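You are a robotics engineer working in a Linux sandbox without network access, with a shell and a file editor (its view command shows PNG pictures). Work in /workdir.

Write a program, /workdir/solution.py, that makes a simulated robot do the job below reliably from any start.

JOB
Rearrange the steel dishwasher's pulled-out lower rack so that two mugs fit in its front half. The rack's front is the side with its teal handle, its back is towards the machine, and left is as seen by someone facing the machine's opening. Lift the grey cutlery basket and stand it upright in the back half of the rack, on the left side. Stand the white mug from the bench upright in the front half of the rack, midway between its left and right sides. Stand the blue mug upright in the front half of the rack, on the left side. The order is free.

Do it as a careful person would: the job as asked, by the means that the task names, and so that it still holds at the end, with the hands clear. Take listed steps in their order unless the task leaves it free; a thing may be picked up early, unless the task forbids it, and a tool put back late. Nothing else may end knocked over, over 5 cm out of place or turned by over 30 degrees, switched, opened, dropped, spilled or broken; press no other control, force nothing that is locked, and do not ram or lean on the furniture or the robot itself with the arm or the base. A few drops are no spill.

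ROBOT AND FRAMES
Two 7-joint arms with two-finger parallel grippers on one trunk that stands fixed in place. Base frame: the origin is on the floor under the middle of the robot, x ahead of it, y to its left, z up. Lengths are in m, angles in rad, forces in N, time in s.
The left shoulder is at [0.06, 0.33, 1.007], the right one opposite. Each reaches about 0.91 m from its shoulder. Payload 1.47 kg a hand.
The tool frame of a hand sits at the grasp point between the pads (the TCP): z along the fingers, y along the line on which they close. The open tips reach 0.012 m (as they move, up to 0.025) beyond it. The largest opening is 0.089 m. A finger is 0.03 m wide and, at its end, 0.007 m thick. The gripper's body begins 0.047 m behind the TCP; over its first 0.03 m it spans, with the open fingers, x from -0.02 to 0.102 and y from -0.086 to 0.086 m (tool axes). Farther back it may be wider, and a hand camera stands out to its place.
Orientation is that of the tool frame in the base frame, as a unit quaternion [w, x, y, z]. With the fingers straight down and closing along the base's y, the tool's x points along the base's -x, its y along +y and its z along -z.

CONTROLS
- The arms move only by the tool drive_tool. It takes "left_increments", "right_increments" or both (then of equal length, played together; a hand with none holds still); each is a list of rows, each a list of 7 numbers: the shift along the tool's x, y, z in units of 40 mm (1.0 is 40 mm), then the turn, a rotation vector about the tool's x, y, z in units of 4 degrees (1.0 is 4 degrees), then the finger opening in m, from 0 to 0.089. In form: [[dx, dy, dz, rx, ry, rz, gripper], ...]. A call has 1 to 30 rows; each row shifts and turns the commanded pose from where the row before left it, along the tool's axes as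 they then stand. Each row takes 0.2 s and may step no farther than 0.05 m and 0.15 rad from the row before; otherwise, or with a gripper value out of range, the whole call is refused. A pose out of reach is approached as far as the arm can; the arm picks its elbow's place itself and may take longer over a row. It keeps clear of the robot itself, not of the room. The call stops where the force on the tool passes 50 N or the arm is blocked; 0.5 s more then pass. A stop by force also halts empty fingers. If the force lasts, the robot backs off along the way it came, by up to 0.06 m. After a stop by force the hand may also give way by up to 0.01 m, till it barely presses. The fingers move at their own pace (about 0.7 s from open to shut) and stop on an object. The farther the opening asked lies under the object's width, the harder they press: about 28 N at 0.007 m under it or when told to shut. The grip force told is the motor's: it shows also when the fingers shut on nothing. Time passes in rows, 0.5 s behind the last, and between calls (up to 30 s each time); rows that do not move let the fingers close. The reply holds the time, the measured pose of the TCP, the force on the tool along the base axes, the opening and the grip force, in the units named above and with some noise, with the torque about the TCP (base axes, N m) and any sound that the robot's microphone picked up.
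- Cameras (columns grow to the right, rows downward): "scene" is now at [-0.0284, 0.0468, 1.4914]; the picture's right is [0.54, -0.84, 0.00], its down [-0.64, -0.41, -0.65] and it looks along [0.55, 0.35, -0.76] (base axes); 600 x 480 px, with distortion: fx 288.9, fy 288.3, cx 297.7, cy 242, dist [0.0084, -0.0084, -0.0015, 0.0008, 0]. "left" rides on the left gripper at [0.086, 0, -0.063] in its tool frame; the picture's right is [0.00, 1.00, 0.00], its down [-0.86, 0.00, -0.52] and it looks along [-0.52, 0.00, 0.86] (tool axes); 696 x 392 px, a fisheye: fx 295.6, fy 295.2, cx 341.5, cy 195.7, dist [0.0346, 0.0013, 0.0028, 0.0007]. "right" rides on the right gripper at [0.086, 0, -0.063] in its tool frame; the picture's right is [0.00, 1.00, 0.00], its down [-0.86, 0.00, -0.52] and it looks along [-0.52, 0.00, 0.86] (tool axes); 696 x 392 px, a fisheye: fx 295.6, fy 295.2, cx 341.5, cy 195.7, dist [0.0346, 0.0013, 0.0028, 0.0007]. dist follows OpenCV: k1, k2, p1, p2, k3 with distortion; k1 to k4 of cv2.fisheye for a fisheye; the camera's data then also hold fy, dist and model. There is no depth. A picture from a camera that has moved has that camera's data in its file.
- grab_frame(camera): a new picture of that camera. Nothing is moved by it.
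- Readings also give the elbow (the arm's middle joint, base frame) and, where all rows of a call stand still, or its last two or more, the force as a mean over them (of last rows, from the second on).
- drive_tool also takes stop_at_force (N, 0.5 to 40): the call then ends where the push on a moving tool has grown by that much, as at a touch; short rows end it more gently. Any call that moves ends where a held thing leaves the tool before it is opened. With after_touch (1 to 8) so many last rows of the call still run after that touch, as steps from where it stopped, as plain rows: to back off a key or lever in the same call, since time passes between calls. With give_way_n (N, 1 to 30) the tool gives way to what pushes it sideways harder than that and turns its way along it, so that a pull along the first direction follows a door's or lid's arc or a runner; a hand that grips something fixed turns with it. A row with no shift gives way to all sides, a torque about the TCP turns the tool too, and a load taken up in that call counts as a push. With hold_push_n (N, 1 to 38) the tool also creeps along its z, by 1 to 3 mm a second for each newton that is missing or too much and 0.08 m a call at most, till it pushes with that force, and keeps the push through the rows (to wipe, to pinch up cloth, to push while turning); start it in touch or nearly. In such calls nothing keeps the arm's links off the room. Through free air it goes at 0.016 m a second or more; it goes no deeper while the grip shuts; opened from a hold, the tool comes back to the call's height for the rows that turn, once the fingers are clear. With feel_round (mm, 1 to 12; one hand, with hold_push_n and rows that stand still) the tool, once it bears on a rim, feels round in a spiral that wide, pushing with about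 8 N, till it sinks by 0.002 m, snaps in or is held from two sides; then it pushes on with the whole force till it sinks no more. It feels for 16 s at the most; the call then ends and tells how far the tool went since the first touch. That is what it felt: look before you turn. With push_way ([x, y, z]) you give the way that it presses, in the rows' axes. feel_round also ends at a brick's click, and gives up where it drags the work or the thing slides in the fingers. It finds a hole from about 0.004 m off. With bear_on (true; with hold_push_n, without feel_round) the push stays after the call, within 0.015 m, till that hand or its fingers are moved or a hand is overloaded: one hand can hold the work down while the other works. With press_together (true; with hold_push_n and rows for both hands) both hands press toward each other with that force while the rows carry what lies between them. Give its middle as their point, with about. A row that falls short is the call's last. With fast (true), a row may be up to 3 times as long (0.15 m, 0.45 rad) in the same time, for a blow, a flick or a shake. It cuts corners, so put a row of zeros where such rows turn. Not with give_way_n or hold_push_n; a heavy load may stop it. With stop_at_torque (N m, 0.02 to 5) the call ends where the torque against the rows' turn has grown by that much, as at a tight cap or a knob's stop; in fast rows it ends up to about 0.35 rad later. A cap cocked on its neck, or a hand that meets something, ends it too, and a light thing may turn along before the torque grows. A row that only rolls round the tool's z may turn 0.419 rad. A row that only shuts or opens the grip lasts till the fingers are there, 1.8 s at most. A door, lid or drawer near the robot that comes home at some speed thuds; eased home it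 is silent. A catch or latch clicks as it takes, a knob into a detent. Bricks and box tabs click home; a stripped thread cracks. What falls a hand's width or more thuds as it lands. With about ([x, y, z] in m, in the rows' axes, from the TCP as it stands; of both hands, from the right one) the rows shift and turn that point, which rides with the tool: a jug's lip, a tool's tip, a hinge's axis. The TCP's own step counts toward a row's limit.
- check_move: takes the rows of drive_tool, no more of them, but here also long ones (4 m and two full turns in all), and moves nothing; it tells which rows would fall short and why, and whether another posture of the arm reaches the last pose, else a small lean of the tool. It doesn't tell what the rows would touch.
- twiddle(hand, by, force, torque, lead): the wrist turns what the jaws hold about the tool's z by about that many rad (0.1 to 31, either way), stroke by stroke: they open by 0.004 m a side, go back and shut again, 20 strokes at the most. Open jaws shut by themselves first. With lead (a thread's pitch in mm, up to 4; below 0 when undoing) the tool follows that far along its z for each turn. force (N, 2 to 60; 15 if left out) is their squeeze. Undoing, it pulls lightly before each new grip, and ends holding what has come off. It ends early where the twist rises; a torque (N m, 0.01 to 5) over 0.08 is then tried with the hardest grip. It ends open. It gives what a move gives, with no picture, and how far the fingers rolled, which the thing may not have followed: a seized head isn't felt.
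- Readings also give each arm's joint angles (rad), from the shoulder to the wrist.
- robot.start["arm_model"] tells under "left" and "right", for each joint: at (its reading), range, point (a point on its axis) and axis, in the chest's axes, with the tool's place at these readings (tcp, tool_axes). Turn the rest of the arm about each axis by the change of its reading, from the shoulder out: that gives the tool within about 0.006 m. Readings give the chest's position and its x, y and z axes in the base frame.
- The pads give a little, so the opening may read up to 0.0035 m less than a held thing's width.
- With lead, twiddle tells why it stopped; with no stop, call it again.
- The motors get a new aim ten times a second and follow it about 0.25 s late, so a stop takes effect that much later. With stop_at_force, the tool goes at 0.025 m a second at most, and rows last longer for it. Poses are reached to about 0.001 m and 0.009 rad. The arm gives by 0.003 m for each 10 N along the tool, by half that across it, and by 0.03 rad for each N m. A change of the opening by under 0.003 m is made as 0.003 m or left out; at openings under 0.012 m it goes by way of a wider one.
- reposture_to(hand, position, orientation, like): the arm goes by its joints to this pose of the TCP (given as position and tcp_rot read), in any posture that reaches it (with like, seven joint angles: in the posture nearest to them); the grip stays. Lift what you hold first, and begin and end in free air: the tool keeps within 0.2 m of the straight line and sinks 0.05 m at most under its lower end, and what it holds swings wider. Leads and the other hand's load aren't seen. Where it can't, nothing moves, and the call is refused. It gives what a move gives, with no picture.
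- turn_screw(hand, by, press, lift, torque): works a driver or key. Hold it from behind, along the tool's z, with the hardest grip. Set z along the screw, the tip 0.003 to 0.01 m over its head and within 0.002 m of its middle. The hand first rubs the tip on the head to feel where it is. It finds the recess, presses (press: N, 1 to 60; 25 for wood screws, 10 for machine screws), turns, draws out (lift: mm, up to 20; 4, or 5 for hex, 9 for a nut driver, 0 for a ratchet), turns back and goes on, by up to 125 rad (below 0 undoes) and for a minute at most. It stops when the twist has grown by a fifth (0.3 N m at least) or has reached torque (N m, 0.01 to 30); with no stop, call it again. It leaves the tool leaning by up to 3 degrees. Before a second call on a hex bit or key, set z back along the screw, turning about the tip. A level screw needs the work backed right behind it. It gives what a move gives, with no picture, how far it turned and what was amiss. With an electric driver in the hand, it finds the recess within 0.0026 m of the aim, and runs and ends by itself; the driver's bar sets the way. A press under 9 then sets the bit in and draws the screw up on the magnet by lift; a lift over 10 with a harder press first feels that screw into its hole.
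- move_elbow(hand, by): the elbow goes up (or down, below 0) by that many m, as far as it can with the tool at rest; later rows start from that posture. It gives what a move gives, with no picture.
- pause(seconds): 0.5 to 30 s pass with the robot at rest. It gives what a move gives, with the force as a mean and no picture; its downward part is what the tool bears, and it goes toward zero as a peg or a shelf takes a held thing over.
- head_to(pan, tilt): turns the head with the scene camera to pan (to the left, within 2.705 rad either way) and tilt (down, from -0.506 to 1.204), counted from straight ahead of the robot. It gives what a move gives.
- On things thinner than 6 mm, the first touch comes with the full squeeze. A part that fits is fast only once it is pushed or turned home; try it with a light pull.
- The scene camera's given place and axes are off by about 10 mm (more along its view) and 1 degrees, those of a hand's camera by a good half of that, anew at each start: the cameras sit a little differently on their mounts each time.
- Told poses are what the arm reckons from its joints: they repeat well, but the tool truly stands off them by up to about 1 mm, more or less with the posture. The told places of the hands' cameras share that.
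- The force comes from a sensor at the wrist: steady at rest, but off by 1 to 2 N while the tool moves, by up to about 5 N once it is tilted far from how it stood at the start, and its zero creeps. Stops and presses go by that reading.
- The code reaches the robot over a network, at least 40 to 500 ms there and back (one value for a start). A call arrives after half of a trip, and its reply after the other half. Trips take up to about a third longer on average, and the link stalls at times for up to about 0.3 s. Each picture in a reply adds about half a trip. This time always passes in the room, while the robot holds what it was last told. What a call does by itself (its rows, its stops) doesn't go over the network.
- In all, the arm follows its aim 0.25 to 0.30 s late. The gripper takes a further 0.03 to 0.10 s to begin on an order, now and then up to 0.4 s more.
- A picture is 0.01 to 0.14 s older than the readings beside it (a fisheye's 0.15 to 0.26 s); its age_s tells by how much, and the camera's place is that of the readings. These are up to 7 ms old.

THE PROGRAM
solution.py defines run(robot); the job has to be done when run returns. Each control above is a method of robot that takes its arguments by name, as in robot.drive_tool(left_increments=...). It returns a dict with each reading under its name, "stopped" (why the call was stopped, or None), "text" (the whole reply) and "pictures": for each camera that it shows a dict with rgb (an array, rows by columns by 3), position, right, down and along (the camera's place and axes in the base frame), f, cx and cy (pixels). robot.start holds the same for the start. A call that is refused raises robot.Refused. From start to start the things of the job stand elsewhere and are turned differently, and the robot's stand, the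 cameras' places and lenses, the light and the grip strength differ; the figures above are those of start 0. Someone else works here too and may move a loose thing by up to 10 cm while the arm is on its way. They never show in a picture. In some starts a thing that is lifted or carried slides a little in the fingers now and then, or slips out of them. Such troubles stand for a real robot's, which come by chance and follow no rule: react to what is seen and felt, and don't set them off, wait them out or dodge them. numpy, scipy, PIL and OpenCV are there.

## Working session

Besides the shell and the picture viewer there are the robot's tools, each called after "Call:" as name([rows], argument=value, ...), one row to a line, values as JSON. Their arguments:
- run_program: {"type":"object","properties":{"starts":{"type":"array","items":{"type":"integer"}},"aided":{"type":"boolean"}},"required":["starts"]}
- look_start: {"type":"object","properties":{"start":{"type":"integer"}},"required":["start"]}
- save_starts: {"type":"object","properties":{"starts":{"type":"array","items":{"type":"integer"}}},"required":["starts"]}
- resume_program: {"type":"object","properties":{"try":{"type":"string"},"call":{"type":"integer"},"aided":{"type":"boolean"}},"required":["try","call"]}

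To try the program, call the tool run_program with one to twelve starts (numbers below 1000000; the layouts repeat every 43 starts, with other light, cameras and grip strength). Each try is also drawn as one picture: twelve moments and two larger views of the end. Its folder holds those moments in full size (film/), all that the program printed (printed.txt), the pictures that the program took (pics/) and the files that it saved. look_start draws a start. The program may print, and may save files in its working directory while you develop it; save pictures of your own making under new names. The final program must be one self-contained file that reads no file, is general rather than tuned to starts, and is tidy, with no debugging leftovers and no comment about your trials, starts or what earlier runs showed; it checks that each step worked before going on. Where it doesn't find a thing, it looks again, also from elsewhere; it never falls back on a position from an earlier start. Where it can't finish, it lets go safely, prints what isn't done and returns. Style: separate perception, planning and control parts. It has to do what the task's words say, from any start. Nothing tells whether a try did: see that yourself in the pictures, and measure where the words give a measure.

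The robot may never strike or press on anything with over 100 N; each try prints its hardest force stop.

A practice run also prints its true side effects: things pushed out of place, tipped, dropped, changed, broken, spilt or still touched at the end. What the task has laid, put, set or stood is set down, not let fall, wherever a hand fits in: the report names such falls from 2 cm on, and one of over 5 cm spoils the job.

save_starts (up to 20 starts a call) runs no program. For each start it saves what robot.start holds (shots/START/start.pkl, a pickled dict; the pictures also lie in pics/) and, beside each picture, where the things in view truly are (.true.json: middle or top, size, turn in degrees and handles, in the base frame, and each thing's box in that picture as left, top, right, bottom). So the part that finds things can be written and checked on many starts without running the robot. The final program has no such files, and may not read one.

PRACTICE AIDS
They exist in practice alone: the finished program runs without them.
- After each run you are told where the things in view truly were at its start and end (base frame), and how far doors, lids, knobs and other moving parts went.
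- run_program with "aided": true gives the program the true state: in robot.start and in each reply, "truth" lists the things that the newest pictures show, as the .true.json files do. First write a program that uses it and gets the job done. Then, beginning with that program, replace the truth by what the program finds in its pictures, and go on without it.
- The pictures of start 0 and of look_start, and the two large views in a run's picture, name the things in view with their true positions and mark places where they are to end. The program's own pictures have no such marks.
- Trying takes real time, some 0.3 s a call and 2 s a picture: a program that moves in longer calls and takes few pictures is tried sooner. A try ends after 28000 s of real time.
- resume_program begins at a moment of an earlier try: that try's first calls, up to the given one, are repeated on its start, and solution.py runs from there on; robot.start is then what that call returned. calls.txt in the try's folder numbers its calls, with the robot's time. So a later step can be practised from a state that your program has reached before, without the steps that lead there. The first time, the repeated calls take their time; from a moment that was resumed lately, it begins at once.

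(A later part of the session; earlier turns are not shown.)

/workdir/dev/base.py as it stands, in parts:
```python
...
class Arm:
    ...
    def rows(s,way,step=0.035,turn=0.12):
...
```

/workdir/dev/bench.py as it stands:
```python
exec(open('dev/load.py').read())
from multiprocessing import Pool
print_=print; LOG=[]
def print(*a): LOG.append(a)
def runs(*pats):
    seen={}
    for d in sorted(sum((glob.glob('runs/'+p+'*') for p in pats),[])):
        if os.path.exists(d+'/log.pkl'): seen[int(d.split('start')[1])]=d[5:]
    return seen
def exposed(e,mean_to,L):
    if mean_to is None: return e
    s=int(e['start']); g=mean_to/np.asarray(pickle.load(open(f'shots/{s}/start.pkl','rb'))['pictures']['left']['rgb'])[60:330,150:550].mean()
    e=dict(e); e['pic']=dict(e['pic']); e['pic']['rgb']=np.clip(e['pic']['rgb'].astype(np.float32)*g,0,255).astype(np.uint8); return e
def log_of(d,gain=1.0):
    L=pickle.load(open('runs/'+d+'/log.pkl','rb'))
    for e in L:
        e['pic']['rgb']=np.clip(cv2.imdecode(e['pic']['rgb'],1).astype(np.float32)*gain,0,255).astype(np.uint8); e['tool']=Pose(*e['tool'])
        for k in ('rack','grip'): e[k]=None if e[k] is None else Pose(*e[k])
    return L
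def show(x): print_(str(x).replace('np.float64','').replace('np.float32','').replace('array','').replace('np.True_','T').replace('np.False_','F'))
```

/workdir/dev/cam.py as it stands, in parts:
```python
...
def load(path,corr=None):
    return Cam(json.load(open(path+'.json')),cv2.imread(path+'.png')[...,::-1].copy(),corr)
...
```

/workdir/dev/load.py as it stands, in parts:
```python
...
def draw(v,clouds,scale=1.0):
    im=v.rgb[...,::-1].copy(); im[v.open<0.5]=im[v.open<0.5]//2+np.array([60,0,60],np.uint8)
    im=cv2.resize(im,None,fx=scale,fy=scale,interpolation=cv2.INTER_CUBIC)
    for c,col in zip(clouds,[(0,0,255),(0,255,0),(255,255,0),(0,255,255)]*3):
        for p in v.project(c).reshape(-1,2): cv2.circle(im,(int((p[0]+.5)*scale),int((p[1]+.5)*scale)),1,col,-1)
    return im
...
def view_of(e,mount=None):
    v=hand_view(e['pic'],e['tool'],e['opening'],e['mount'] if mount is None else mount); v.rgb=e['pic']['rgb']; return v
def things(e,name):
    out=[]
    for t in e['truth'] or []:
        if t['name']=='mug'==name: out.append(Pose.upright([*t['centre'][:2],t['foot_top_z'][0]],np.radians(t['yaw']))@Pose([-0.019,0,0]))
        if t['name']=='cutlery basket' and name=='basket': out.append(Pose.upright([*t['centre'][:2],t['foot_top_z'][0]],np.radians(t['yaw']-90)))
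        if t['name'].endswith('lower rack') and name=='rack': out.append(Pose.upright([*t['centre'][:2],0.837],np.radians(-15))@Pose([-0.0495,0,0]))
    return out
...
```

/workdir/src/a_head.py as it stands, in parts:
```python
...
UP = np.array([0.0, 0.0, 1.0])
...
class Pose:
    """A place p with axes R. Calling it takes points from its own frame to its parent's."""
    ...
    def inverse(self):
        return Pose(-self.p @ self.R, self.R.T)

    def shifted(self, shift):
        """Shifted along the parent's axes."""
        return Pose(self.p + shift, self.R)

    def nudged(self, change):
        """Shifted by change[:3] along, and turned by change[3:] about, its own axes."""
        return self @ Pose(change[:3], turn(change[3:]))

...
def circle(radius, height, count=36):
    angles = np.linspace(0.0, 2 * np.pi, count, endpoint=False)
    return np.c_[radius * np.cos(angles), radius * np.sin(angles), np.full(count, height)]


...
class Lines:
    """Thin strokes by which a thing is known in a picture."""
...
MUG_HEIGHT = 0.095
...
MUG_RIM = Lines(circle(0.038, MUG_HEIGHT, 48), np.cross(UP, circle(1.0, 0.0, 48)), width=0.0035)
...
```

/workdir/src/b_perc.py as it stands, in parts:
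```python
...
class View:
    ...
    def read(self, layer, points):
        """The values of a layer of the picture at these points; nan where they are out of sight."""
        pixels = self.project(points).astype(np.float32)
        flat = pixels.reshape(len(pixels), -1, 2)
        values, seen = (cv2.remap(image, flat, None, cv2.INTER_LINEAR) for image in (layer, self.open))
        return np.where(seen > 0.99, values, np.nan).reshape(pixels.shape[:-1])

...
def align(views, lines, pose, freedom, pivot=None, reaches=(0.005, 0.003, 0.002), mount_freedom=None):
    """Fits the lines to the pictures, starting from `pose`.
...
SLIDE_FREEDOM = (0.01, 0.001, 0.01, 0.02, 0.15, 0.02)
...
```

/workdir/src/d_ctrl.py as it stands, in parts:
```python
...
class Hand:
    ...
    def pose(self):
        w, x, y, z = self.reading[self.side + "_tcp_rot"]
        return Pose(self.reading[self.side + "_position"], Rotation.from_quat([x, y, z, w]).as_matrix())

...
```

```bash
cd /workdir && python3 dev/marg.py 026; grep -v "^DBG rim\|GRIP" runs/026_start18/all.txt | sed -n '/locate_mug/,$p' | cut -c1-110 | head -70; python3 - <<'E'
import json,glob
f=glob.glob('/workdir/shots/0/pics/*scene*.true.json')[0]
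j=json.load(open(f)); th=j if isinstance(j,list) else j.get('things',j)
for t in th:
    if 'spot' in t['name']: print(t)
E
```

```text
026_start106 | spot [(0.26, 0.26)] | survey [0.58, 0.58] | rackerr [0.6, -1.8] | bask gap 0.42 sup 0.97 | conf [0.92, 0.92] | held 0.95 | rim 0.66/0.94 | hand [0.3, 0.31] | inspect mug [1.1 3.2 0. ] | held mug [3.5 4.7 7.9] | held basket [2.7 1.2 3.1] | gripjump 2.0 tilt 178
026_start18 | spot [(0.22, 0.22)] | survey [0.5, 0.36] | rackerr [-0.1, -2.1] | bask gap 0.41 sup 0.90 | conf [0.18, 0.68] | held 0.33 | rim 0.50/0.62 | hand [0.07, 0.09] | inspect mug [2.6 3.2 0. ] | held mug [ 7.3 21.3 16. ] | held basket [2.5 1.2 2.2] | gripjump 7.6 tilt 168
026_start53 | spot [(0.27, 0.26)] | survey [0.53, 0.53] | rackerr [-1.2, 0.0] | bask gap 0.30 sup 0.99 | conf [0.81, 0.91] | held 0.89 | rim 0.71/0.83 | hand [0.11, 0.23] | inspect mug [2.2 1.1 0. ] | held mug [3.7 7.1 4.9] | held basket [2.7 2.2 2.8] | gripjump 13.3 tilt 178
026_start64 | spot [(0.28, 0.28)] | survey [0.49, 0.35] | rackerr [0.9, -1.5] | bask gap 0.46 sup 0.99 | conf [0.81, 0.82] | held 0.83 | rim 0.70/0.90 | hand [0.3, 0.3] | inspect mug [1.1 4.5 0. ] | held mug [2.5 2.8 8. ] | held basket [1.8 1.9 1.2] | gripjump 7.1 tilt 177
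026_start74 | spot [(0.07, 0.03), (0.32, 0.3)] | survey [0.57, 0.57] | rackerr [2.1, -0.8] | bask gap 0.48 sup 0.96 | conf [0.69, 0.92] | held 0.80 | rim 0.64/0.93 | hand [0.09, 0.12] | inspect mug [1.5 3.5 0. ] | held mug [4.  3.2 6.7] | held basket [2.3 2.5 1.5] | gripjump 12.9 tilt 176
026_start88 | spot [(0.27, 0.26)] | survey [0.57, 0.39] | rackerr [0.6, -1.5] | bask gap 0.34 sup 0.90 | conf [0.18, 0.83] | held 0.86 | rim 0.52/0.77 | hand [0.27, 0.3] | inspect mug [2.4 3.1 0. ] | held mug [3.2 3.5 6.8] | held basket [2.6 0.8 1.7] | gripjump 4.6 tilt 177
026_start91 | spot [(0.32, 0.31)] | survey [0.6, 0.43] | rackerr [0.9, -1.2] | bask gap 0.41 sup 0.98 | conf [0.69, 0.96] | held 0.94 | rim 0.71/0.96 | hand [0.39, 0.4] | inspect mug [1.5 3.1 0. ] | held mug [3.5 1.9 7.9] | held basket [2.4 1.5 0.9] | gripjump 14.2 tilt 177
026_start99 | spot [(0.24, 0.23)] | survey [0.56, 0.39] | rackerr [0.3, -1.0] | bask gap 0.43 sup 1.00 | conf [0.84, 0.9] | held 0.92 | rim 0.61/1.00 | hand [0.31, 0.31] | inspect mug [2.5 2.2 0. ] | held mug [3.7 5.1 6. ] | held basket [2.1 0.5 1.6] | gripjump 6.0 tilt 178
LOOK 13 locate_mug<move_mug 124.4 q [0.707, 0.106, 0.007, 1.492, -0.309, 1.806, 2.253] w 0.0596
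LOOK 14 inspect_mug<g 128.1 q [0.698, 0.082, 0.016, 1.799, -0.3, 1.534, 2.339] w 0.0596
DBG handle white 0.11 176.0
ERR inspect mug [-1.3 -1.6  0. ] yaw -13.0 tilt 0.0 0
LOOK 15 inspect_mug<g 136.6 q [0.236, -0.138, 0.003, 2.047, -0.286, 1.518, 2.389] w 0.0596
DBG handle white 0.43 316.0
ERR inspect mug [-0.8 -2.   0. ] yaw 1.0 tilt 0.0 0
LOOK 16 move_mug<move<attempt 136.6 q [0.236, -0.138, 0.003, 2.047, -0.286, 1.518, 2.389] w 0.0596
DBG handle white 0.05 0.0
DBG handle blue 0.01 100.0
DBG neighbour [0.438 0.148 0.71 ] 0.95 0.44 [np.False_, np.False_]
LOOK 17 confirm<g<take 157.5 q [-0.264, -0.34, 0.14, 2.733, 0.07, 0.745, -2.176] w 0.0335
DBG confirm 0.18 0.83 [-0.0004 -0.0011  0.0056]
white: it is no longer where it was seen
LOOK 18 inspect_mug<g 180.2 q [-0.354, 0.188, -0.689, 1.442, 0.511, 1.484, -1.41] w 0.0335
ERR inspect mug None
LOOK 19 locate_mug<move_mug 197.4 q [0.082, -0.145, -0.009, 1.806, 0.382, 1.59, -1.859] w 0.0335
LOOK 20 inspect_mug<g 201.0 q [0.091, -0.15, 0.003, 2.093, 0.4, 1.326, -1.948] w 0.0335
DBG handle white 0.11 178.0
ERR inspect mug [-1.5  0.3  0. ] yaw -11.0 tilt 0.0 0
LOOK 21 inspect_mug<g 208.8 q [-0.4, -0.183, 0.086, 2.115, 0.403, 1.36, -2.009] w 0.0335
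DBG handle white 0.42 318.0
ERR inspect mug [-0.8 -0.5  0. ] yaw 0.0 tilt 0.0 0
LOOK 22 move_mug<move<attempt 208.8 q [-0.4, -0.183, 0.086, 2.115, 0.403, 1.36, -2.009] w 0.0335
DBG handle white 0.02 88.0
DBG handle blue 0.0 0.0
DBG neighbour [0.565 0.182 0.71 ] 1.0 1.0 [np.False_, np.False_]
DBG handle white 0.09 170.0
DBG handle blue 0.18 182.0
DBG neighbour [0.437 0.149 0.71 ] 0.96 0.56 [np.False_, np.True_]
LOOK 23 confirm<g<take 228.1 q [-0.068, -0.131, 0.042, 2.539, 0.007, 0.737, 0.635] w 0.0335
DBG confirm 0.9 0.83 [ 0.001  -0.0002  0.0036]
ERR confirm mug [-0.2 -1.3  0. ] yaw 0.0 tilt 0.0 0
LOOK 24 confirm<g<take 232.8 q [-0.066, 0.058, 0.042, 2.587, -0.005, 0.497, 0.641] w 0.0335
DBG confirm 1.0 0.27 [-0.003   0.0046  0.005 ]
white: it is no longer where it was seen
LOOK 25 inspect_mug<g 249.6 q [-0.881, -0.091, 0.311, 1.773, -0.232, 1.14, 0.717] w 0.0335
ERR inspect mug None
LOOK 26 locate_mug<move_mug 267.0 q [0.759, -0.154, 0.019, 1.815, -0.384, 1.585, 1.843] w 0.0335
LOOK 27 inspect_mug<g 271.4 q [0.744, -0.147, 0.031, 2.086, -0.396, 1.328, 1.946] w 0.0335
DBG handle white 0.09 178.0
ERR inspect mug [-2.6 -1.3  0. ] yaw -11.0 tilt 0.0 0
LOOK 28 inspect_mug<g 278.1 q [0.386, -0.143, 0.0, 2.073, -0.377, 1.384, 2.059] w 0.0335
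DBG handle white 0.44 320.0
ERR inspect mug [-0.6 -2.1  0. ] yaw 2.0 tilt 0.0 0
LOOK 29 move_mug<move<attempt 278.1 q [0.386, -0.143, 0.0, 2.073, -0.377, 1.384, 2.059] w 0.0335
DBG handle white 0.04 330.0
DBG handle blue 0.0 82.0
DBG neighbour [0.437 0.149 0.71 ] 0.81 0.56 [np.False_, np.False_]
DBG handle white 0.03 90.0
DBG handle blue 0.0 0.0
DBG neighbour [0.564 0.181 0.71 ] 0.96 0.48 [np.False_, np.False_]
LOOK 30 confirm<g<take 295.1 q [-0.045, -0.134, 0.028, 2.543, 0.002, 0.731, 0.679] w 0.0335
DBG confirm 0.93 0.85 [0.0001 0.0008 0.003 ]
ERR confirm mug [-0.  -1.5  0. ] yaw 2.0 tilt 0.0 0
LOOK 31 confirm<g<take 299.8 q [-0.045, 0.058, 0.024, 2.588, 0.003, 0.501, 0.674] w 0.0335
DBG confirm 1.0 0.25 [-0.0044  0.0063  0.006 ]
white: it is no longer where it was seen
LOOK 32 inspect_mug<g 317.6 q [-0.661, -0.021, 0.147, 1.689, -0.325, 1.23, 0.956] w 0.0335
ERR inspect mug None
LOOK 33 locate_mug<move_mug 332.1 q [0.75, -0.157, 0.026, 1.819, -0.382, 1.585, 1.84] w 0.0335
LOOK 34 inspect_mug<g 338.6 q [0.368, -0.141, 0.019, 2.073, -0.375, 1.382, 2.063] w 0.0335
DBG handle white 0.43 320.0
ERR inspect mug [-0.7 -2.4  0. ] yaw 2.0 tilt 0.0 0
LOOK 35 move_mug<move<attempt 338.6 q [0.368, -0.141, 0.019, 2.073, -0.375, 1.382, 2.063] w 0.0335
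DBG handle white 0.07 328.0
DBG handle blue 0.01 84.0
DBG neighbour [0.437 0.149 0.71 ] 0.89 0.56 [np.False_, np.False_]
DBG handle white 0.01 92.0
DBG handle blue 0.0 0.0
{'name': 'lower rack back left spot', 'top': [0.223, 0.678, 0.837], 'size': [0.184, 0.244], 'yaw': 75.0}
{'name': 'lower rack front middle spot', 'top': [0.456, 0.777, 0.837], 'size': [0.184, 0.244], 'yaw': 75.0}
{'name': 'lower rack front left spot', 'top': [0.417, 0.627, 0.837], 'size': [0.184, 0.244], 'yaw': 75.0}
```

```bash
cd /workdir && grep -v "^DBG rim" runs/026_start18/all.txt | sed -n '/LOOK 36/,$p' | cut -c1-110 | head -60; cat > /tmp/v.py <<'E'
exec(open('dev/bench.py').read())
ims=[]; L=log_of('026_start18')
for i in (17,23,24,38,39,41):
    e=L[i]; v=view_of(e); m=min(things(e,'mug'),key=lambda m:np.linalg.norm(m([0,0,0.08])-e['tool'].p))
    ims.append(draw(v,[m(MUG_RIM.points[::2])],1))
cv2.imwrite('v/a.png',np.vstack([np.hstack(ims[:2]),np.hstack(ims[2:4]),np.hstack(ims[4:])]))
E
python3 /tmp/v.py
```

```text
LOOK 36 confirm<g<take 356.4 q [-0.056, -0.115, 0.028, 2.522, 0.007, 0.738, 0.489] w 0.0335
DBG confirm 0.88 0.83 [-0.0002  0.0012  0.0035]
ERR confirm mug [-0.1 -1.3  0. ] yaw 2.0 tilt 0.0 0
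LOOK 37 confirm<g<take 361.1 q [-0.058, 0.068, 0.028, 2.576, -0.012, 0.496, 0.503] w 0.0335
DBG confirm 1.0 0.27 [-0.0016  0.004   0.0047]
ERR confirm mug [1.2 2.7 0. ] yaw 2.0 tilt 0.0 0
LOOK 38 review_hold<g<carry 373.0 q [-0.101, -0.332, 0.061, 2.0, 0.014, 1.468, 1.927] w 0.0076
DBG held [(1.0), (1.0), (0.28), (0.26), (0.35), (0.28), (1.0), (0.28)] 0.31
ERR held mug [ -2.4 -21.3  11.1] yaw 4.1 tilt 11.6 1
GRIP [-0.0264  0.0179  0.0658] 168.0
LOOK 39 review_hold<g<carry 380.2 q [-0.867, -0.436, 0.421, 2.1, -0.037, 1.41, 2.061] w 0.0076
DBG held [(0.39), (0.25), (0.43), (0.35), (0.29), (0.33), (0.39), (0.32)] 0.38
ERR held mug [  6.9 -11.   15.2] yaw 4.9 tilt 0.2 11
GRIP [-0.0264  0.0179  0.0658] 168.0
LOOK 40 review_hold<g<move_mug 390.7 q [-0.29, 0.087, -0.403, 1.73, -0.171, 1.26, 1.894] w 0.0076
DBG held [(0.33), (0.3), (0.1), (0.12), (0.22), (0.19), (0.33), (0.18)] 0.31
ERR held mug [  7.3 -11.9  15.5] yaw 5.0 tilt 0.1 11
GRIP [-0.0264  0.0179  0.0658] 168.0
DBG track 0.54 0.54 0.5 [0.0013 0.     0.    ]
LOOK 41 review_hold<g<lower 393.6 q [-0.278, 0.171, -0.386, 1.77, -0.148, 1.154, 1.944] w 0.0076
DBG held [(0.46), (0.67), (0.46), (0.1), (0.09), (0.2), (0.6), (0.27)] 0.27
ERR held mug [  7.  -12.4  15.4] yaw 5.4 tilt 0.0 11
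GRIP [-0.0264  0.0179  0.0658] 168.0
DBG track 0.61 0.61 0.37 [-0.  0.  0.]
LOOK 42 review_hold<g<lower 399.9 q [-0.281, 0.267, -0.38, 1.915, -0.131, 0.918, 1.969] w 0.0076
DBG held [(0.57), (0.27), (0.38), (0.29), (0.26), (0.53), (0.57), (0.31)] 0.29
ERR held mug [  7.  -11.7  16. ] yaw 5.0 tilt 0.1 11
GRIP [-0.0264  0.0179  0.0658] 168.0
DBG track 0.58 0.58 0.24 [0.0001 0.     0.    ]
DBG lowered True [-0.0012  0.0008  0.01  ] 0.1
LOOK 43 inspect_mug<g 411.1 q [0.033, 0.171, -0.552, 1.457, -0.297, 1.41, 1.272] w 0.024
DBG handle white 0.45 68.0
ERR inspect mug [-1.  -0.7  0. ] yaw -3.0 tilt 0.0 0
LOOK 44 locate_mug<move_mug 426.9 q [0.764, -0.145, 0.017, 1.806, -0.384, 1.59, 1.84] w 0.024
LOOK 45 inspect_mug<g 430.7 q [0.745, -0.145, 0.03, 2.082, -0.394, 1.333, 1.939] w 0.0244
DBG handle blue 0.46 190.0
ERR inspect mug [-2.5 -1.4  0. ] yaw 1.0 tilt 0.0 0
LOOK 46 move_mug<move<attempt 430.7 q [0.745, -0.145, 0.03, 2.082, -0.394, 1.333, 1.939] w 0.0244
DBG handle white 0.06 100.0
DBG handle blue 0.0 0.0
DBG neighbour [0.564 0.181 0.71 ] 0.98 1.0 [np.False_, np.False_]
LOOK 47 confirm<g<take 446.4 q [0.342, 0.045, 0.023, 2.339, -0.002, 0.759, 2.632] w 0.034
DBG confirm 0.68 0.85 [-0.0023  0.0016  0.0006]
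ERR confirm mug [ 0.  -2.7  0. ] yaw 1.0 tilt 0.0 0
LOOK 48 confirm<g<take 451.1 q [0.344, 0.215, 0.021, 2.372, -0.007, 0.555, 2.637] w 0.034
DBG confirm 0.92 0.25 [-0.0011 -0.0015  0.0032]
ERR confirm mug [ 0.9 -1.   0. ] yaw 1.0 tilt 0.0 0
LOOK 49 review_hold<g<carry 460.1 q [0.326, -0.14, 0.038, 1.819, 0.002, 1.461, 2.63] w 0.0072
DBG held [(0.55), (0.52), (0.32), (0.33), (0.44), (0.47), (0.55), (0.42)] 0.46
ERR held mug [-1.3  2.1  2.6] yaw -4.1 tilt 0.6 2
GRIP [-0.0302 -0.0161  0.0759] 179.7
LOOK 50 review_hold<g<carry 470.3 q [-1.178, -0.244, 0.529, 1.883, 0.129, 1.475, 2.553] w 0.0072
DBG held [(1.0), (1.0), (0.44), (0.33), (0.42), (0.37), (1.0), (0.5)] 0.29
ERR held mug [6.7 5.1 6.2] yaw -3.8 tilt 4.2 1
GRIP [-0.0275 -0.02    0.07  ] 175.4
LOOK 51 review_hold<g<move_mug 472.8 q [-0.89, -0.052, 0.236, 1.826, 0.038, 1.443, 2.571] w 0.0072
DBG held [(0.93), (0.93), (0.72), (0.37), (0.33), (0.42), (0.93), (0.43)] 0.29
ERR held mug [2.4 3.2 7.9] yaw -3.9 tilt 0.7 4
GRIP [-0.0281 -0.0186  0.069 ] 175.3
DBG track 0.58 0.59 0.5 [-0.002  0.     0.   ]
```

View /workdir/v/a.png

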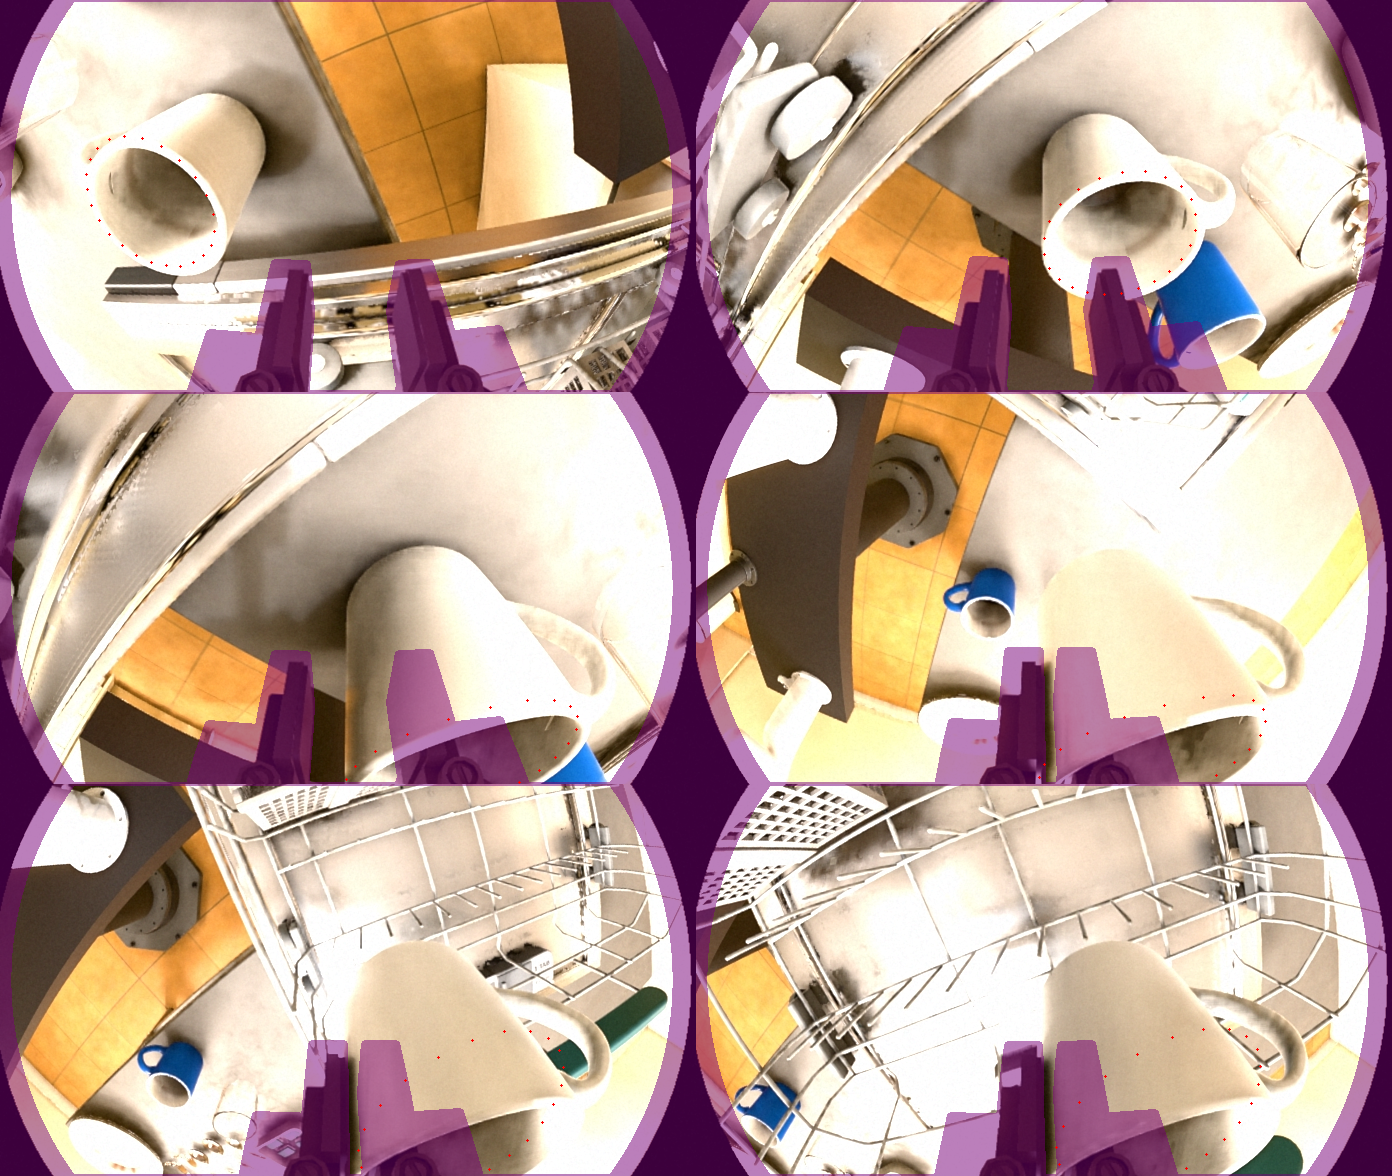

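```bash
cd /workdir && cat > dev/t27.py <<'E'
exec(open('dev/bench.py').read())
D=sorted(d[5:] for d in glob.glob('runs/020*')+glob.glob('runs/026*') if os.path.exists(d+'/log.pkl'))
def tracker(freedom,swings,pen=25,thr=0.7):
    def f(view,pose,tool):
        def likelihood(fit):
            sideways = (fit.pose.inverse()(tool.p) - pose.inverse()(tool.p))[:2]
            return fit.support - pen * np.linalg.norm(sideways)
        guesses = [tool.nudged([0, 0, 0, 0, swing, 0]) @ tool.inverse() @ pose.shifted(-slide * UP) for slide, swing in [(0, 0), (0.008, 0), (0.016, 0), (0.024, 0), (0.032, 0)]+swings]
        fits = [align([view], MUG_RIM, guess, freedom, pivot=tool, reaches=(0.006, 0.004, 0.002)) for guess in guesses]
        fit = max(fits, key=likelihood)
        return (fit.pose if fit.support > thr and fit.coverage > 0.25 else None),fit.support
    return f
V={'cur':tracker(SLIDE_FREEDOM,[(0.004, 0.12), (0.004, -0.12)]),
   'xyz':tracker((0.003,0.002,0.01,0,0,0),[]),
   'yz':tracker((0.0,0.002,0.01,0,0,0),[]),
   'yz.5':tracker((0.0,0.002,0.01,0,0,0),[],thr=0.5),
   'yz,rx':tracker((0.0,0.002,0.01,0.01,0,0),[]),
   'z':tracker((0,0,0.01,0,0,0),[],thr=0.4)}
def one(d):
    L=log_of(d); out=[]; grips={}; prev=''
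    for i,e in enumerate(L):
        if e['tag'].startswith('review_hold') and e['opening']<0.012:
            if not prev.startswith('review_hold'): grips={k:e['grip'] for k in V}
            t=min((t for t in e['truth'] if t['name']=='mug'),key=lambda t:np.linalg.norm(np.array(t['centre'])-e['tool'].p)); v=view_of(e); row={}
            for k,f in V.items():
                p,sup=f(v,e['tool']@grips[k].inverse(),e['tool'])
                if p is not None: grips[k]=p.inverse()@e['tool']
                b=e['tool']@grips[k].inverse()
                row[k]=np.r_[1000*(b([0.019,0,0.0475])-t['centre']),np.degrees(b.tilt)-t['tilt'],sup,p is None]
            out.append((d,i,row))
        prev=e['tag']
    return out
with Pool(2) as p: res=sum(p.map(one,D),[])
for k in V:
    E=np.array([r[2][k] for r in res]); xy=np.hypot(E[:,0],E[:,1])
    show([k,len(E),'xy',np.percentile(xy,[50,90,100]).round(1),'z',np.percentile(E[:,2],[0,10,50,90,100]).round(1),'tilt',np.percentile(E[:,3],[0,50,100]).round(1),'sup',np.percentile(E[:,4],[0,5,20,50]).round(2),'none',E[:,5].sum(),[(res[j][0],res[j][1]) for j in np.argsort(-np.linalg.norm(E[:,:3],axis=1))[:3]]])
E
time python3 dev/t27.py
```

```text
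['cur', 155, 'xy', ([ 2.1,  4.4, 13. ]), 'z', ([-1.2,  1.1,  3. ,  4.4,  6.9]), 'tilt', ([-11. ,  -0.3,  10.6]), 'sup', ([0.33, 0.82, 0.95, 1.  ]), 'none', (7.0), [('026_start18', 41), ('026_start18', 42), ('026_start18', 40)]]
['xyz', 155, 'xy', ([ 3.1,  5.2, 10.1]), 'z', ([-0.8,  0.2,  2. ,  3.4,  5.5]), 'tilt', ([-2. ,  0.1,  2.1]), 'sup', ([0.3 , 0.74, 0.91, 1.  ]), 'none', (7.0), [('020_start18', 73), ('020_start11', 26), ('020_start18', 74)]]
['yz', 155, 'xy', ([2.5, 4.3, 8.6]), 'z', ([-0.1,  2.6,  4.2,  5.5,  7.8]), 'tilt', ([-2. ,  0.1,  2.1]), 'sup', ([0.54, 0.76, 0.88, 0.95]), 'none', (5.0), [('026_start18', 38), ('026_start18', 40), ('026_start18', 39)]]
['yz.5', 155, 'xy', ([2.5, 4.4, 8.6]), 'z', ([1.2, 2.7, 4.2, 5.6, 7.8]), 'tilt', ([-2. ,  0.1,  2.1]), 'sup', ([0.54, 0.76, 0.88, 0.95]), 'none', (2.0), [('026_start18', 38), ('026_start18', 40), ('026_start18', 39)]]
['yz,rx', 155, 'xy', ([3.2, 5.1, 7.9]), 'z', ([-0.1,  2.4,  4.2,  5.5,  7.7]), 'tilt', ([-1.8,  0.1,  2.9]), 'sup', ([0.33, 0.74, 0.93, 1.  ]), 'none', (7.0), [('020_start15', 24), ('020_start10', 35), ('020_start15', 26)]]
['z', 155, 'xy', ([2.4, 3.7, 4.9]), 'z', ([-21.2,   0.6,   3.1,   5. ,  20. ]), 'tilt', ([-2. ,  0.1,  2.1]), 'sup', ([0.23, 0.3 , 0.39, 0.55]), 'none', (40.0), [('026_start53', 20), ('026_start53', 19), ('020_start15', 25)]]
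real	0m47.011s
user	1m29.392s
sys	0m0.835s
```

```bash
cd /workdir && cat > dev/t28.py <<'E'
exec(open('dev/bench.py').read())
D=sorted(d[5:] for d in glob.glob('runs/020*')+glob.glob('runs/026*') if os.path.exists(d+'/log.pkl'))
for d in D:
    L=pickle.load(open('runs/'+d+'/log.pkl','rb')); prev=''; rows=[]
    for i,e in enumerate(L):
        if e['tag'].startswith('review_hold') and e['opening']<0.012:
            tool=Pose(*e['tool'])
            t=min((t for t in e['truth'] if t['name']=='mug'),key=lambda t:np.linalg.norm(np.array(t['centre'])-tool.p))
            R=tool.R@Pose(*e['grip']).R.T
            yaw=np.radians(t['yaw']); axis=np.array(t['centre'])-0.019*np.array([np.cos(yaw),np.sin(yaw),0])
            if not prev.startswith('review_hold'): rows.append([Pose(*e['grip']).inverse().p[:2]*1000])
            if t['tilt']<3: rows[-1].append(tool.inverse()(axis)*1000)
        prev=e['tag']
    for r in rows:
        if len(r)>1: show([d,'belief',r[0].round(1),'true first',r[1].round(1),'last',r[-1].round(1)])
E
python3 dev/t28.py
```

```text
['020_start10', 'belief', ([ 0.2, 35.1]), 'true first', ([-1.2, 34.4, 28.7]), 'last', ([-1.2, 34.2, 28.4])]
['020_start10', 'belief', ([  1.8, -31.5]), 'true first', ([ -0.7, -34.4,  29.9]), 'last', ([ -0.4, -34.6,  27.6])]
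['020_start11', 'belief', ([-1.2, 36. ]), 'true first', ([ 0.2, 33.3, 32.6]), 'last', ([ 1.1, 32.7, 36.6])]
['020_start11', 'belief', ([ -0.5, -34.9]), 'true first', ([  0.5, -33.3,  34.6]), 'last', ([  0.2, -33.5,  39.9])]
['020_start14', 'belief', ([ 1.3, 36.3]), 'true first', ([ 0.1, 33.9, 30.5]), 'last', ([ 1.7, 34.3, 35. ])]
['020_start14', 'belief', ([ -1.4, -34.7]), 'true first', ([ -0.6, -33.2,  28.7]), 'last', ([ -0.8, -33. ,  31.5])]
['020_start15', 'belief', ([  1.8, -36. ]), 'true first', ([ -0.6, -33.8,  40.8]), 'last', ([ -1.1, -34.4,  55.2])]
['020_start15', 'belief', ([ -1.2, -37.1]), 'true first', ([  0.2, -34.6,  28.8]), 'last', ([ -0.1, -34.5,  33. ])]
['020_start16', 'belief', ([ 1.1, 35.6]), 'true first', ([-0.2, 33.1, 30.3]), 'last', ([ 0.2, 32.9, 31.2])]
['020_start16', 'belief', ([ -0.3, -34.1]), 'true first', ([ -0.7, -33.1,  35.8]), 'last', ([ -0.4, -33.7,  37.4])]
['020_start18', 'belief', ([  0.1, -34.7]), 'true first', ([ -1. , -33.6,  35.1]), 'last', ([ -0.2, -33.9,  34.8])]
['020_start19', 'belief', ([ 1.1, 34.6]), 'true first', ([-0.4, 34. , 30.1]), 'last', ([-0.4, 33.7, 29.1])]
['020_start19', 'belief', ([  0.4, -35.9]), 'true first', ([  0.1, -33.9,  29.2]), 'last', ([ -0.3, -33.8,  36.3])]
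['020_start4', 'belief', ([ -0.1, -35.1]), 'true first', ([  0.3, -33.1,  32.6]), 'last', ([ -0.3, -33.9,  40.9])]
['020_start4', 'belief', ([ -0.9, -34.9]), 'true first', ([ -0.4, -33.3,  33.7]), 'last', ([ -0.1, -33.6,  38.7])]
['026_start106', 'belief', ([  0.2, -35.7]), 'true first', ([ -0.9, -34.1,  29.6]), 'last', ([ -0.8, -34.9,  29. ])]
['026_start106', 'belief', ([ -1.8, -36.5]), 'true first', ([ -2. , -33.6,  29.7]), 'last', ([ -1.1, -33.3,  28.7])]
['026_start18', 'belief', ([ 2.2, 32.8]), 'true first', ([-0.4, 33.4, 29.1]), 'last', ([-0.4, 33.4, 29.1])]
['026_start18', 'belief', ([  1.3, -33.8]), 'true first', ([ -1.2, -33.9,  28.6]), 'last', ([  0.1, -34.2,  29. ])]
['026_start53', 'belief', ([ 1. , 35.5]), 'true first', ([-0.2, 34.3, 29.2]), 'last', ([-0.5, 33.2, 34.9])]
['026_start53', 'belief', ([ -2.4, -37.4]), 'true first', ([ -1.3, -34.3,  35. ]), 'last', ([ -1.5, -34.4,  49.1])]
['026_start64', 'belief', ([-0.2, 33.8]), 'true first', ([ 0.7, 34.2, 29.6]), 'last', ([-0.2, 34. , 28.9])]
['026_start64', 'belief', ([  0.2, -35.4]), 'true first', ([  0.2, -33.6,  31.5]), 'last', ([  0.6, -34.3,  42.8])]
['026_start74', 'belief', ([-0.1, 36.2]), 'true first', ([-0.8, 34.1, 28.7]), 'last', ([ 0.4, 33.7, 43.1])]
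['026_start74', 'belief', ([ -1.2, -35.7]), 'true first', ([  0.6, -33.9,  30.7]), 'last', ([ -0.2, -34. ,  32.5])]
['026_start88', 'belief', ([ 0.7, 34.7]), 'true first', ([ 0.2, 33.8, 41.7]), 'last', ([ 0.4, 33.4, 40.8])]
['026_start88', 'belief', ([  0.3, -36.8]), 'true first', ([  0.6, -34.9,  36.7]), 'last', ([  0.7, -34.2,  39.1])]
['026_start91', 'belief', ([ 1.1, 34.8]), 'true first', ([-0. , 34.4, 29.2]), 'last', ([ 0.3, 33.4, 33.4])]
['026_start91', 'belief', ([  2.1, -33.8]), 'true first', ([  0.8, -33.4,  28.3]), 'last', ([  0.6, -33.8,  28.4])]
['026_start99', 'belief', ([-0.6, 35.5]), 'true first', ([ 0.1, 34.5, 28.9]), 'last', ([ 0.4, 34.2, 31.4])]
['026_start99', 'belief', ([  1.1, -35.2]), 'true first', ([  0.2, -33.5,  30.3]), 'last', ([  0.2, -33.8,  28.6])]
```

```bash
cd /workdir && cat > dev/t29.py <<'E'
exec(open('dev/bench.py').read())
D=sorted(d[5:] for d in glob.glob('runs/020*')+glob.glob('runs/026*') if os.path.exists(d+'/log.pkl'))
def tracker(freedom,pen=25,thr=0.55,rad=0.038,reaches=(0.006, 0.004, 0.002),zpen=0):
    rim=Lines(circle(rad, MUG_HEIGHT, 48), MUG_RIM.along, width=0.0035)
    def f(view,pose,tool):
        axis=tool.R[:,2]
        def likelihood(fit):
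            d=(fit.pose.p-pose.p)@tool.R
            return fit.support - pen * np.linalg.norm(d[:2])-zpen*abs(d[2])
        fits = [align([view], rim, pose.shifted(s*axis), freedom, pivot=tool, reaches=reaches) for s in (0,0.008,0.016,0.024,0.032)]
        fit = max(fits, key=likelihood)
        return (pose.shifted((fit.pose.p-pose.p)@axis*axis) if fit.support > thr and fit.coverage > 0.2 else None),fit.support,max([f.support for f in fits if abs((f.pose.p-fit.pose.p)@axis)>0.008] or [0])
    return f
V={'xyz':tracker((0.002,0.002,0.01,0,0,0)),
   'yz':tracker((0.0,0.002,0.01,0,0,0)),
   'yz r37':tracker((0.0,0.002,0.01,0,0,0),rad=0.037),
   'xyz r37':tracker((0.002,0.002,0.01,0,0,0),rad=0.037),
   'xyz r39':tracker((0.002,0.002,0.01,0,0,0),rad=0.039),
   'z r39':tracker((0,0,0.01,0,0,0),rad=0.039,thr=0.4)}
def one(d):
    L=log_of(d); out=[]; grips={}; prev=''
    for i,e in enumerate(L):
        if e['tag'].startswith('review_hold') and e['opening']<0.012:
            if not prev.startswith('review_hold'):
                m=e['grip'].inverse(); m.p[0]=0; m.p[1]=0.0338*np.sign(m.p[1]); grips={k:m.inverse() for k in V}
            t=min((t for t in e['truth'] if t['name']=='mug'),key=lambda t:np.linalg.norm(np.array(t['centre'])-e['tool'].p)); v=view_of(e); row={}
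            for k,f in V.items():
                p,sup,alt=f(v,e['tool']@grips[k].inverse(),e['tool'])
                if p is not None: grips[k]=p.inverse()@e['tool']
                b=e['tool']@grips[k].inverse()
                row[k]=np.r_[1000*(b([0.019,0,0.0475])-t['centre']),alt,sup,p is None]
            out.append((d,i,row))
        prev=e['tag']
    return out
with Pool(2) as p: res=sum(p.map(one,D),[])
for k in V:
    E=np.array([r[2][k] for r in res]); xy=np.hypot(E[:,0],E[:,1])
    show([k,len(E),'xy',np.percentile(xy,[50,90,100]).round(1),'z',np.percentile(E[:,2],[0,10,50,90,100]).round(1),'alt',np.percentile(E[:,3],[50,90,100]).round(2),'sup',np.percentile(E[:,4],[0,5,20,50]).round(2),'gap',np.percentile(E[:,4]-E[:,3],[0,2,10]).round(2),'none',E[:,5].sum(),[(res[j][0],res[j][1]) for j in np.argsort(-abs(E[:,2]))[:2]]])
E
time python3 dev/t29.py
```

```text
['xyz', 155, 'xy', ([1.2, 2.5, 3.4]), 'z', ([-0.7,  0.8,  2.6,  4. ,  8.1]), 'alt', ([0.36, 0.48, 0.62]), 'sup', ([0.3 , 0.75, 0.91, 1.  ]), 'gap', ([0.04, 0.23, 0.42]), 'none', (2.0), [('020_start19', 28), ('026_start18', 40)]]
['yz', 155, 'xy', ([1.2, 2.4, 3.4]), 'z', ([1.7, 3.2, 4.1, 5. , 8.2]), 'alt', ([0.33, 0.4 , 0.46]), 'sup', ([0.33, 0.73, 0.89, 0.96]), 'gap', ([0.03, 0.29, 0.46]), 'none', (2.0), [('020_start11', 35), ('020_start11', 26)]]
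['yz r37', 155, 'xy', ([1.2, 2.4, 3.4]), 'z', ([0.6, 2.5, 3.5, 4.4, 7.5]), 'alt', ([0.32, 0.39, 0.56]), 'sup', ([0.24, 0.78, 0.91, 1.  ]), 'gap', ([0.02, 0.26, 0.5 ]), 'none', (3.0), [('020_start11', 35), ('020_start11', 26)]]
['xyz r37', 155, 'xy', ([1.2, 2.4, 3.4]), 'z', ([1.1, 1.9, 3.4, 5. , 7.3]), 'alt', ([0.38, 0.46, 0.62]), 'sup', ([0.26, 0.78, 0.92, 1.  ]), 'gap', ([0.  , 0.26, 0.41]), 'none', (2.0), [('026_start18', 40), ('026_start18', 38)]]
['xyz r39', 155, 'xy', ([1.2, 2.5, 3.4]), 'z', ([-2.4, -0.7,  1.5,  3.1,  6.2]), 'alt', ([0.38, 0.47, 0.67]), 'sup', ([0.3 , 0.73, 0.91, 1.  ]), 'gap', ([0.04, 0.19, 0.39]), 'none', (4.0), [('026_start18', 40), ('026_start18', 38)]]
['z r39', 155, 'xy', ([1.2, 2.4, 3.4]), 'z', ([-22.5,   1.1,   3.4,   6.6,  13. ]), 'alt', ([0.27, 0.37, 0.43]), 'sup', ([0.21, 0.3 , 0.39, 0.48]), 'gap', ([0.  , 0.  , 0.04]), 'none', (50.0), [('026_start53', 22), ('020_start15', 24)]]
real	0m43.011s
user	1m20.048s
sys	0m0.735s
```

```bash
cd /workdir && cat > dev/t30.py <<'E'
exec(open('dev/bench.py').read())
D=sorted(d[5:] for d in glob.glob('runs/020*')+glob.glob('runs/026*') if os.path.exists(d+'/log.pkl'))
def one(d):
    L=log_of(d); out=[]; prev=''
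    for i,e in enumerate(L):
        if e['tag'].startswith('confirm') and e['opening']<0.04:
            m=min(things(e,'mug'),key=lambda m:np.linalg.norm(m([0,0,0.08])-e['tool'].p)); v=view_of(e); row=[]
            for zf in (0.002,0.0005,0.0):
                f=align([v],MUG_RIM,m.shifted([0.001,-0.001,0]),(0.005,0.005,zf,0,0,0)); row.append(np.r_[1000*np.linalg.norm((f.pose.p-m.p)[:2]),f.support,f.coverage])
            out.append((d,i,prev.startswith('confirm'),row))
        prev=e['tag']
    return out
with Pool(2) as p: res=sum(p.map(one,D),[])
for second in (False,True):
  for k in range(3):
    R=[r for r in res if r[2]==second]; E=np.array([r[3][k] for r in R])
    show([second,k,len(E),'xy',np.percentile(E[:,0],[50,90,100]).round(1),'sup',np.percentile(E[:,1],[0,5,20,50]).round(2),'cov',np.percentile(E[:,2],[0,50]).round(2),[R[j][:2] for j in np.argsort(E[:,1])[:3]]])
E
time python3 dev/t30.py
```

```text
[False, 0, 39, 'xy', ([2. , 3.6, 6.5]), 'sup', ([0.  , 0.21, 0.9 , 1.  ]), 'cov', ([0.  , 0.83]), [('020_start10', 16), ('020_start11', 15), ('020_start15', 16)]]
[False, 1, 39, 'xy', ([2. , 4. , 5.9]), 'sup', ([0.  , 0.17, 0.89, 1.  ]), 'cov', ([0.  , 0.83]), [('020_start10', 16), ('020_start15', 16), ('020_start11', 15)]]
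[False, 2, 39, 'xy', ([3. , 4.5, 5.8]), 'sup', ([0.  , 0.17, 0.68, 0.79]), 'cov', ([0.  , 0.83]), [('020_start10', 16), ('020_start15', 16), ('020_start11', 15)]]
[True, 0, 34, 'xy', ([1.9, 4.2, 6.5]), 'sup', ([0.7 , 0.72, 0.81, 0.94]), 'cov', ([0.23, 0.44]), [('026_start74', 29), ('020_start19', 27), ('020_start11', 22)]]
[True, 1, 34, 'xy', ([2.3, 5. , 8.2]), 'sup', ([0.62, 0.71, 0.81, 0.92]), 'cov', ([0.25, 0.44]), [('020_start11', 22), ('026_start74', 29), ('020_start19', 27)]]
[True, 2, 34, 'xy', ([ 5.8,  9.8, 11.5]), 'sup', ([0.32, 0.44, 0.58, 0.71]), 'cov', ([0.25, 0.46]), [('026_start53', 17), ('020_start19', 27), ('026_start91', 17)]]
real	0m5.485s
user	0m9.751s
sys	0m0.529s
```

```bash
cd /workdir && python3 - <<'E'
s=open('dev/t30.py').read()
s=s.replace("for zf in (0.002,0.0005,0.0):","for zf,rad,h in VAR:").replace("align([v],MUG_RIM,","align([v],Lines(circle(rad,h,48),MUG_RIM.along,0.0035),").replace("def one(d)","VAR=[(0.002,0.038,0.095),(0.002,0.038,0.098),(0.0,0.038,0.098),(0.0,0.037,0.098),(0.0,0.037,0.097),(0.0,0.0365,0.096),(0.001,0.037,0.097),(0.002,0.037,0.097)]\ndef one(d)").replace("range(3)","range(len(VAR))").replace("show([second,k,","show([second,VAR[k],").replace("R=[r for r in res if r[2]==second]","R=[r for r in res if r[2]==second and r[3][0][1]>0.4]")
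open('dev/t30.py','w').write(s)
E
python3 dev/t30.py | cut -c1-170
```

```text
[False, (0.002, 0.038, 0.095), 35, 'xy', ([2. , 3.3, 5.4]), 'sup', ([0.7 , 0.81, 0.95, 1.  ]), 'cov', ([0.77, 0.83]), [('026_start18', 47), ('026_start18', 17), ('020_sta
[False, (0.002, 0.038, 0.098), 35, 'xy', ([1.9, 3.2, 5.4]), 'sup', ([0.7 , 0.79, 0.95, 1.  ]), 'cov', ([0.77, 0.83]), [('026_start18', 47), ('026_start18', 17), ('020_sta
[False, (0.0, 0.038, 0.098), 35, 'xy', ([1.5, 2.6, 5.3]), 'sup', ([0.59, 0.67, 0.78, 0.9 ]), 'cov', ([0.77, 0.81]), [('020_start10', 33), ('026_start18', 47), ('026_start
[False, (0.0, 0.037, 0.098), 35, 'xy', ([1.1, 2.2, 6.3]), 'sup', ([0.54, 0.67, 0.73, 0.92]), 'cov', ([0.77, 0.83]), [('026_start88', 27), ('026_start18', 30), ('020_start
[False, (0.0, 0.037, 0.097), 35, 'xy', ([1.3, 2.9, 6.4]), 'sup', ([0.49, 0.56, 0.65, 0.72]), 'cov', ([0.77, 0.81]), [('026_start88', 27), ('026_start91', 16), ('026_start
[False, (0.0, 0.0365, 0.096), 35, 'xy', ([2.1, 3.8, 5.2]), 'sup', ([0.35, 0.44, 0.52, 0.56]), 'cov', ([0.79, 0.83]), [('026_start18', 17), ('026_start88', 27), ('026_star
[False, (0.001, 0.037, 0.097), 35, 'xy', ([1.5, 2.2, 6.8]), 'sup', ([0.7 , 0.82, 0.95, 1.  ]), 'cov', ([0.77, 0.83]), [('026_start18', 47), ('026_start18', 17), ('020_sta
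[False, (0.002, 0.037, 0.097), 35, 'xy', ([1.5, 2.2, 6.9]), 'sup', ([0.7 , 0.82, 0.97, 1.  ]), 'cov', ([0.77, 0.83]), [('026_start18', 47), ('026_start18', 17), ('020_sta
[True, (0.002, 0.038, 0.095), 34, 'xy', ([1.9, 4.2, 6.5]), 'sup', ([0.7 , 0.72, 0.81, 0.94]), 'cov', ([0.23, 0.44]), [('026_start74', 29), ('020_start19', 27), ('020_star
[True, (0.002, 0.038, 0.098), 34, 'xy', ([1.9, 4.8, 5.9]), 'sup', ([0.62, 0.68, 0.84, 0.93]), 'cov', ([0.23, 0.44]), [('020_start4', 16), ('020_start11', 22), ('026_start
[True, (0.0, 0.038, 0.098), 34, 'xy', ([1.5, 2.7, 4.4]), 'sup', ([0.56, 0.6 , 0.73, 0.9 ]), 'cov', ([0.25, 0.44]), [('026_start53', 28), ('026_start74', 29), ('020_start1
[True, (0.0, 0.037, 0.098), 34, 'xy', ([1.8, 2.9, 3.3]), 'sup', ([0.58, 0.63, 0.7 , 0.9 ]), 'cov', ([0.25, 0.44]), [('020_start19', 27), ('020_start15', 23), ('026_start1
[True, (0.0, 0.037, 0.097), 34, 'xy', ([2.6, 5. , 6.3]), 'sup', ([0.33, 0.38, 0.62, 0.78]), 'cov', ([0.25, 0.44]), [('026_start53', 17), ('026_start64', 17), ('026_start7
[True, (0.0, 0.0365, 0.096), 34, 'xy', ([3.7, 7.6, 9.5]), 'sup', ([0.31, 0.38, 0.5 , 0.7 ]), 'cov', ([0.25, 0.44]), [('026_start106', 17), ('026_start53', 17), ('026_star
[True, (0.001, 0.037, 0.097), 34, 'xy', ([2. , 3.6, 6.4]), 'sup', ([0.67, 0.71, 0.85, 0.92]), 'cov', ([0.27, 0.44]), [('020_start11', 22), ('026_start74', 29), ('020_star
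[True, (0.002, 0.037, 0.097), 34, 'xy', ([2.1, 4.1, 8.1]), 'sup', ([0.67, 0.71, 0.85, 0.95]), 'cov', ([0.23, 0.44]), [('020_start11', 22), ('026_start74', 29), ('020_star
```

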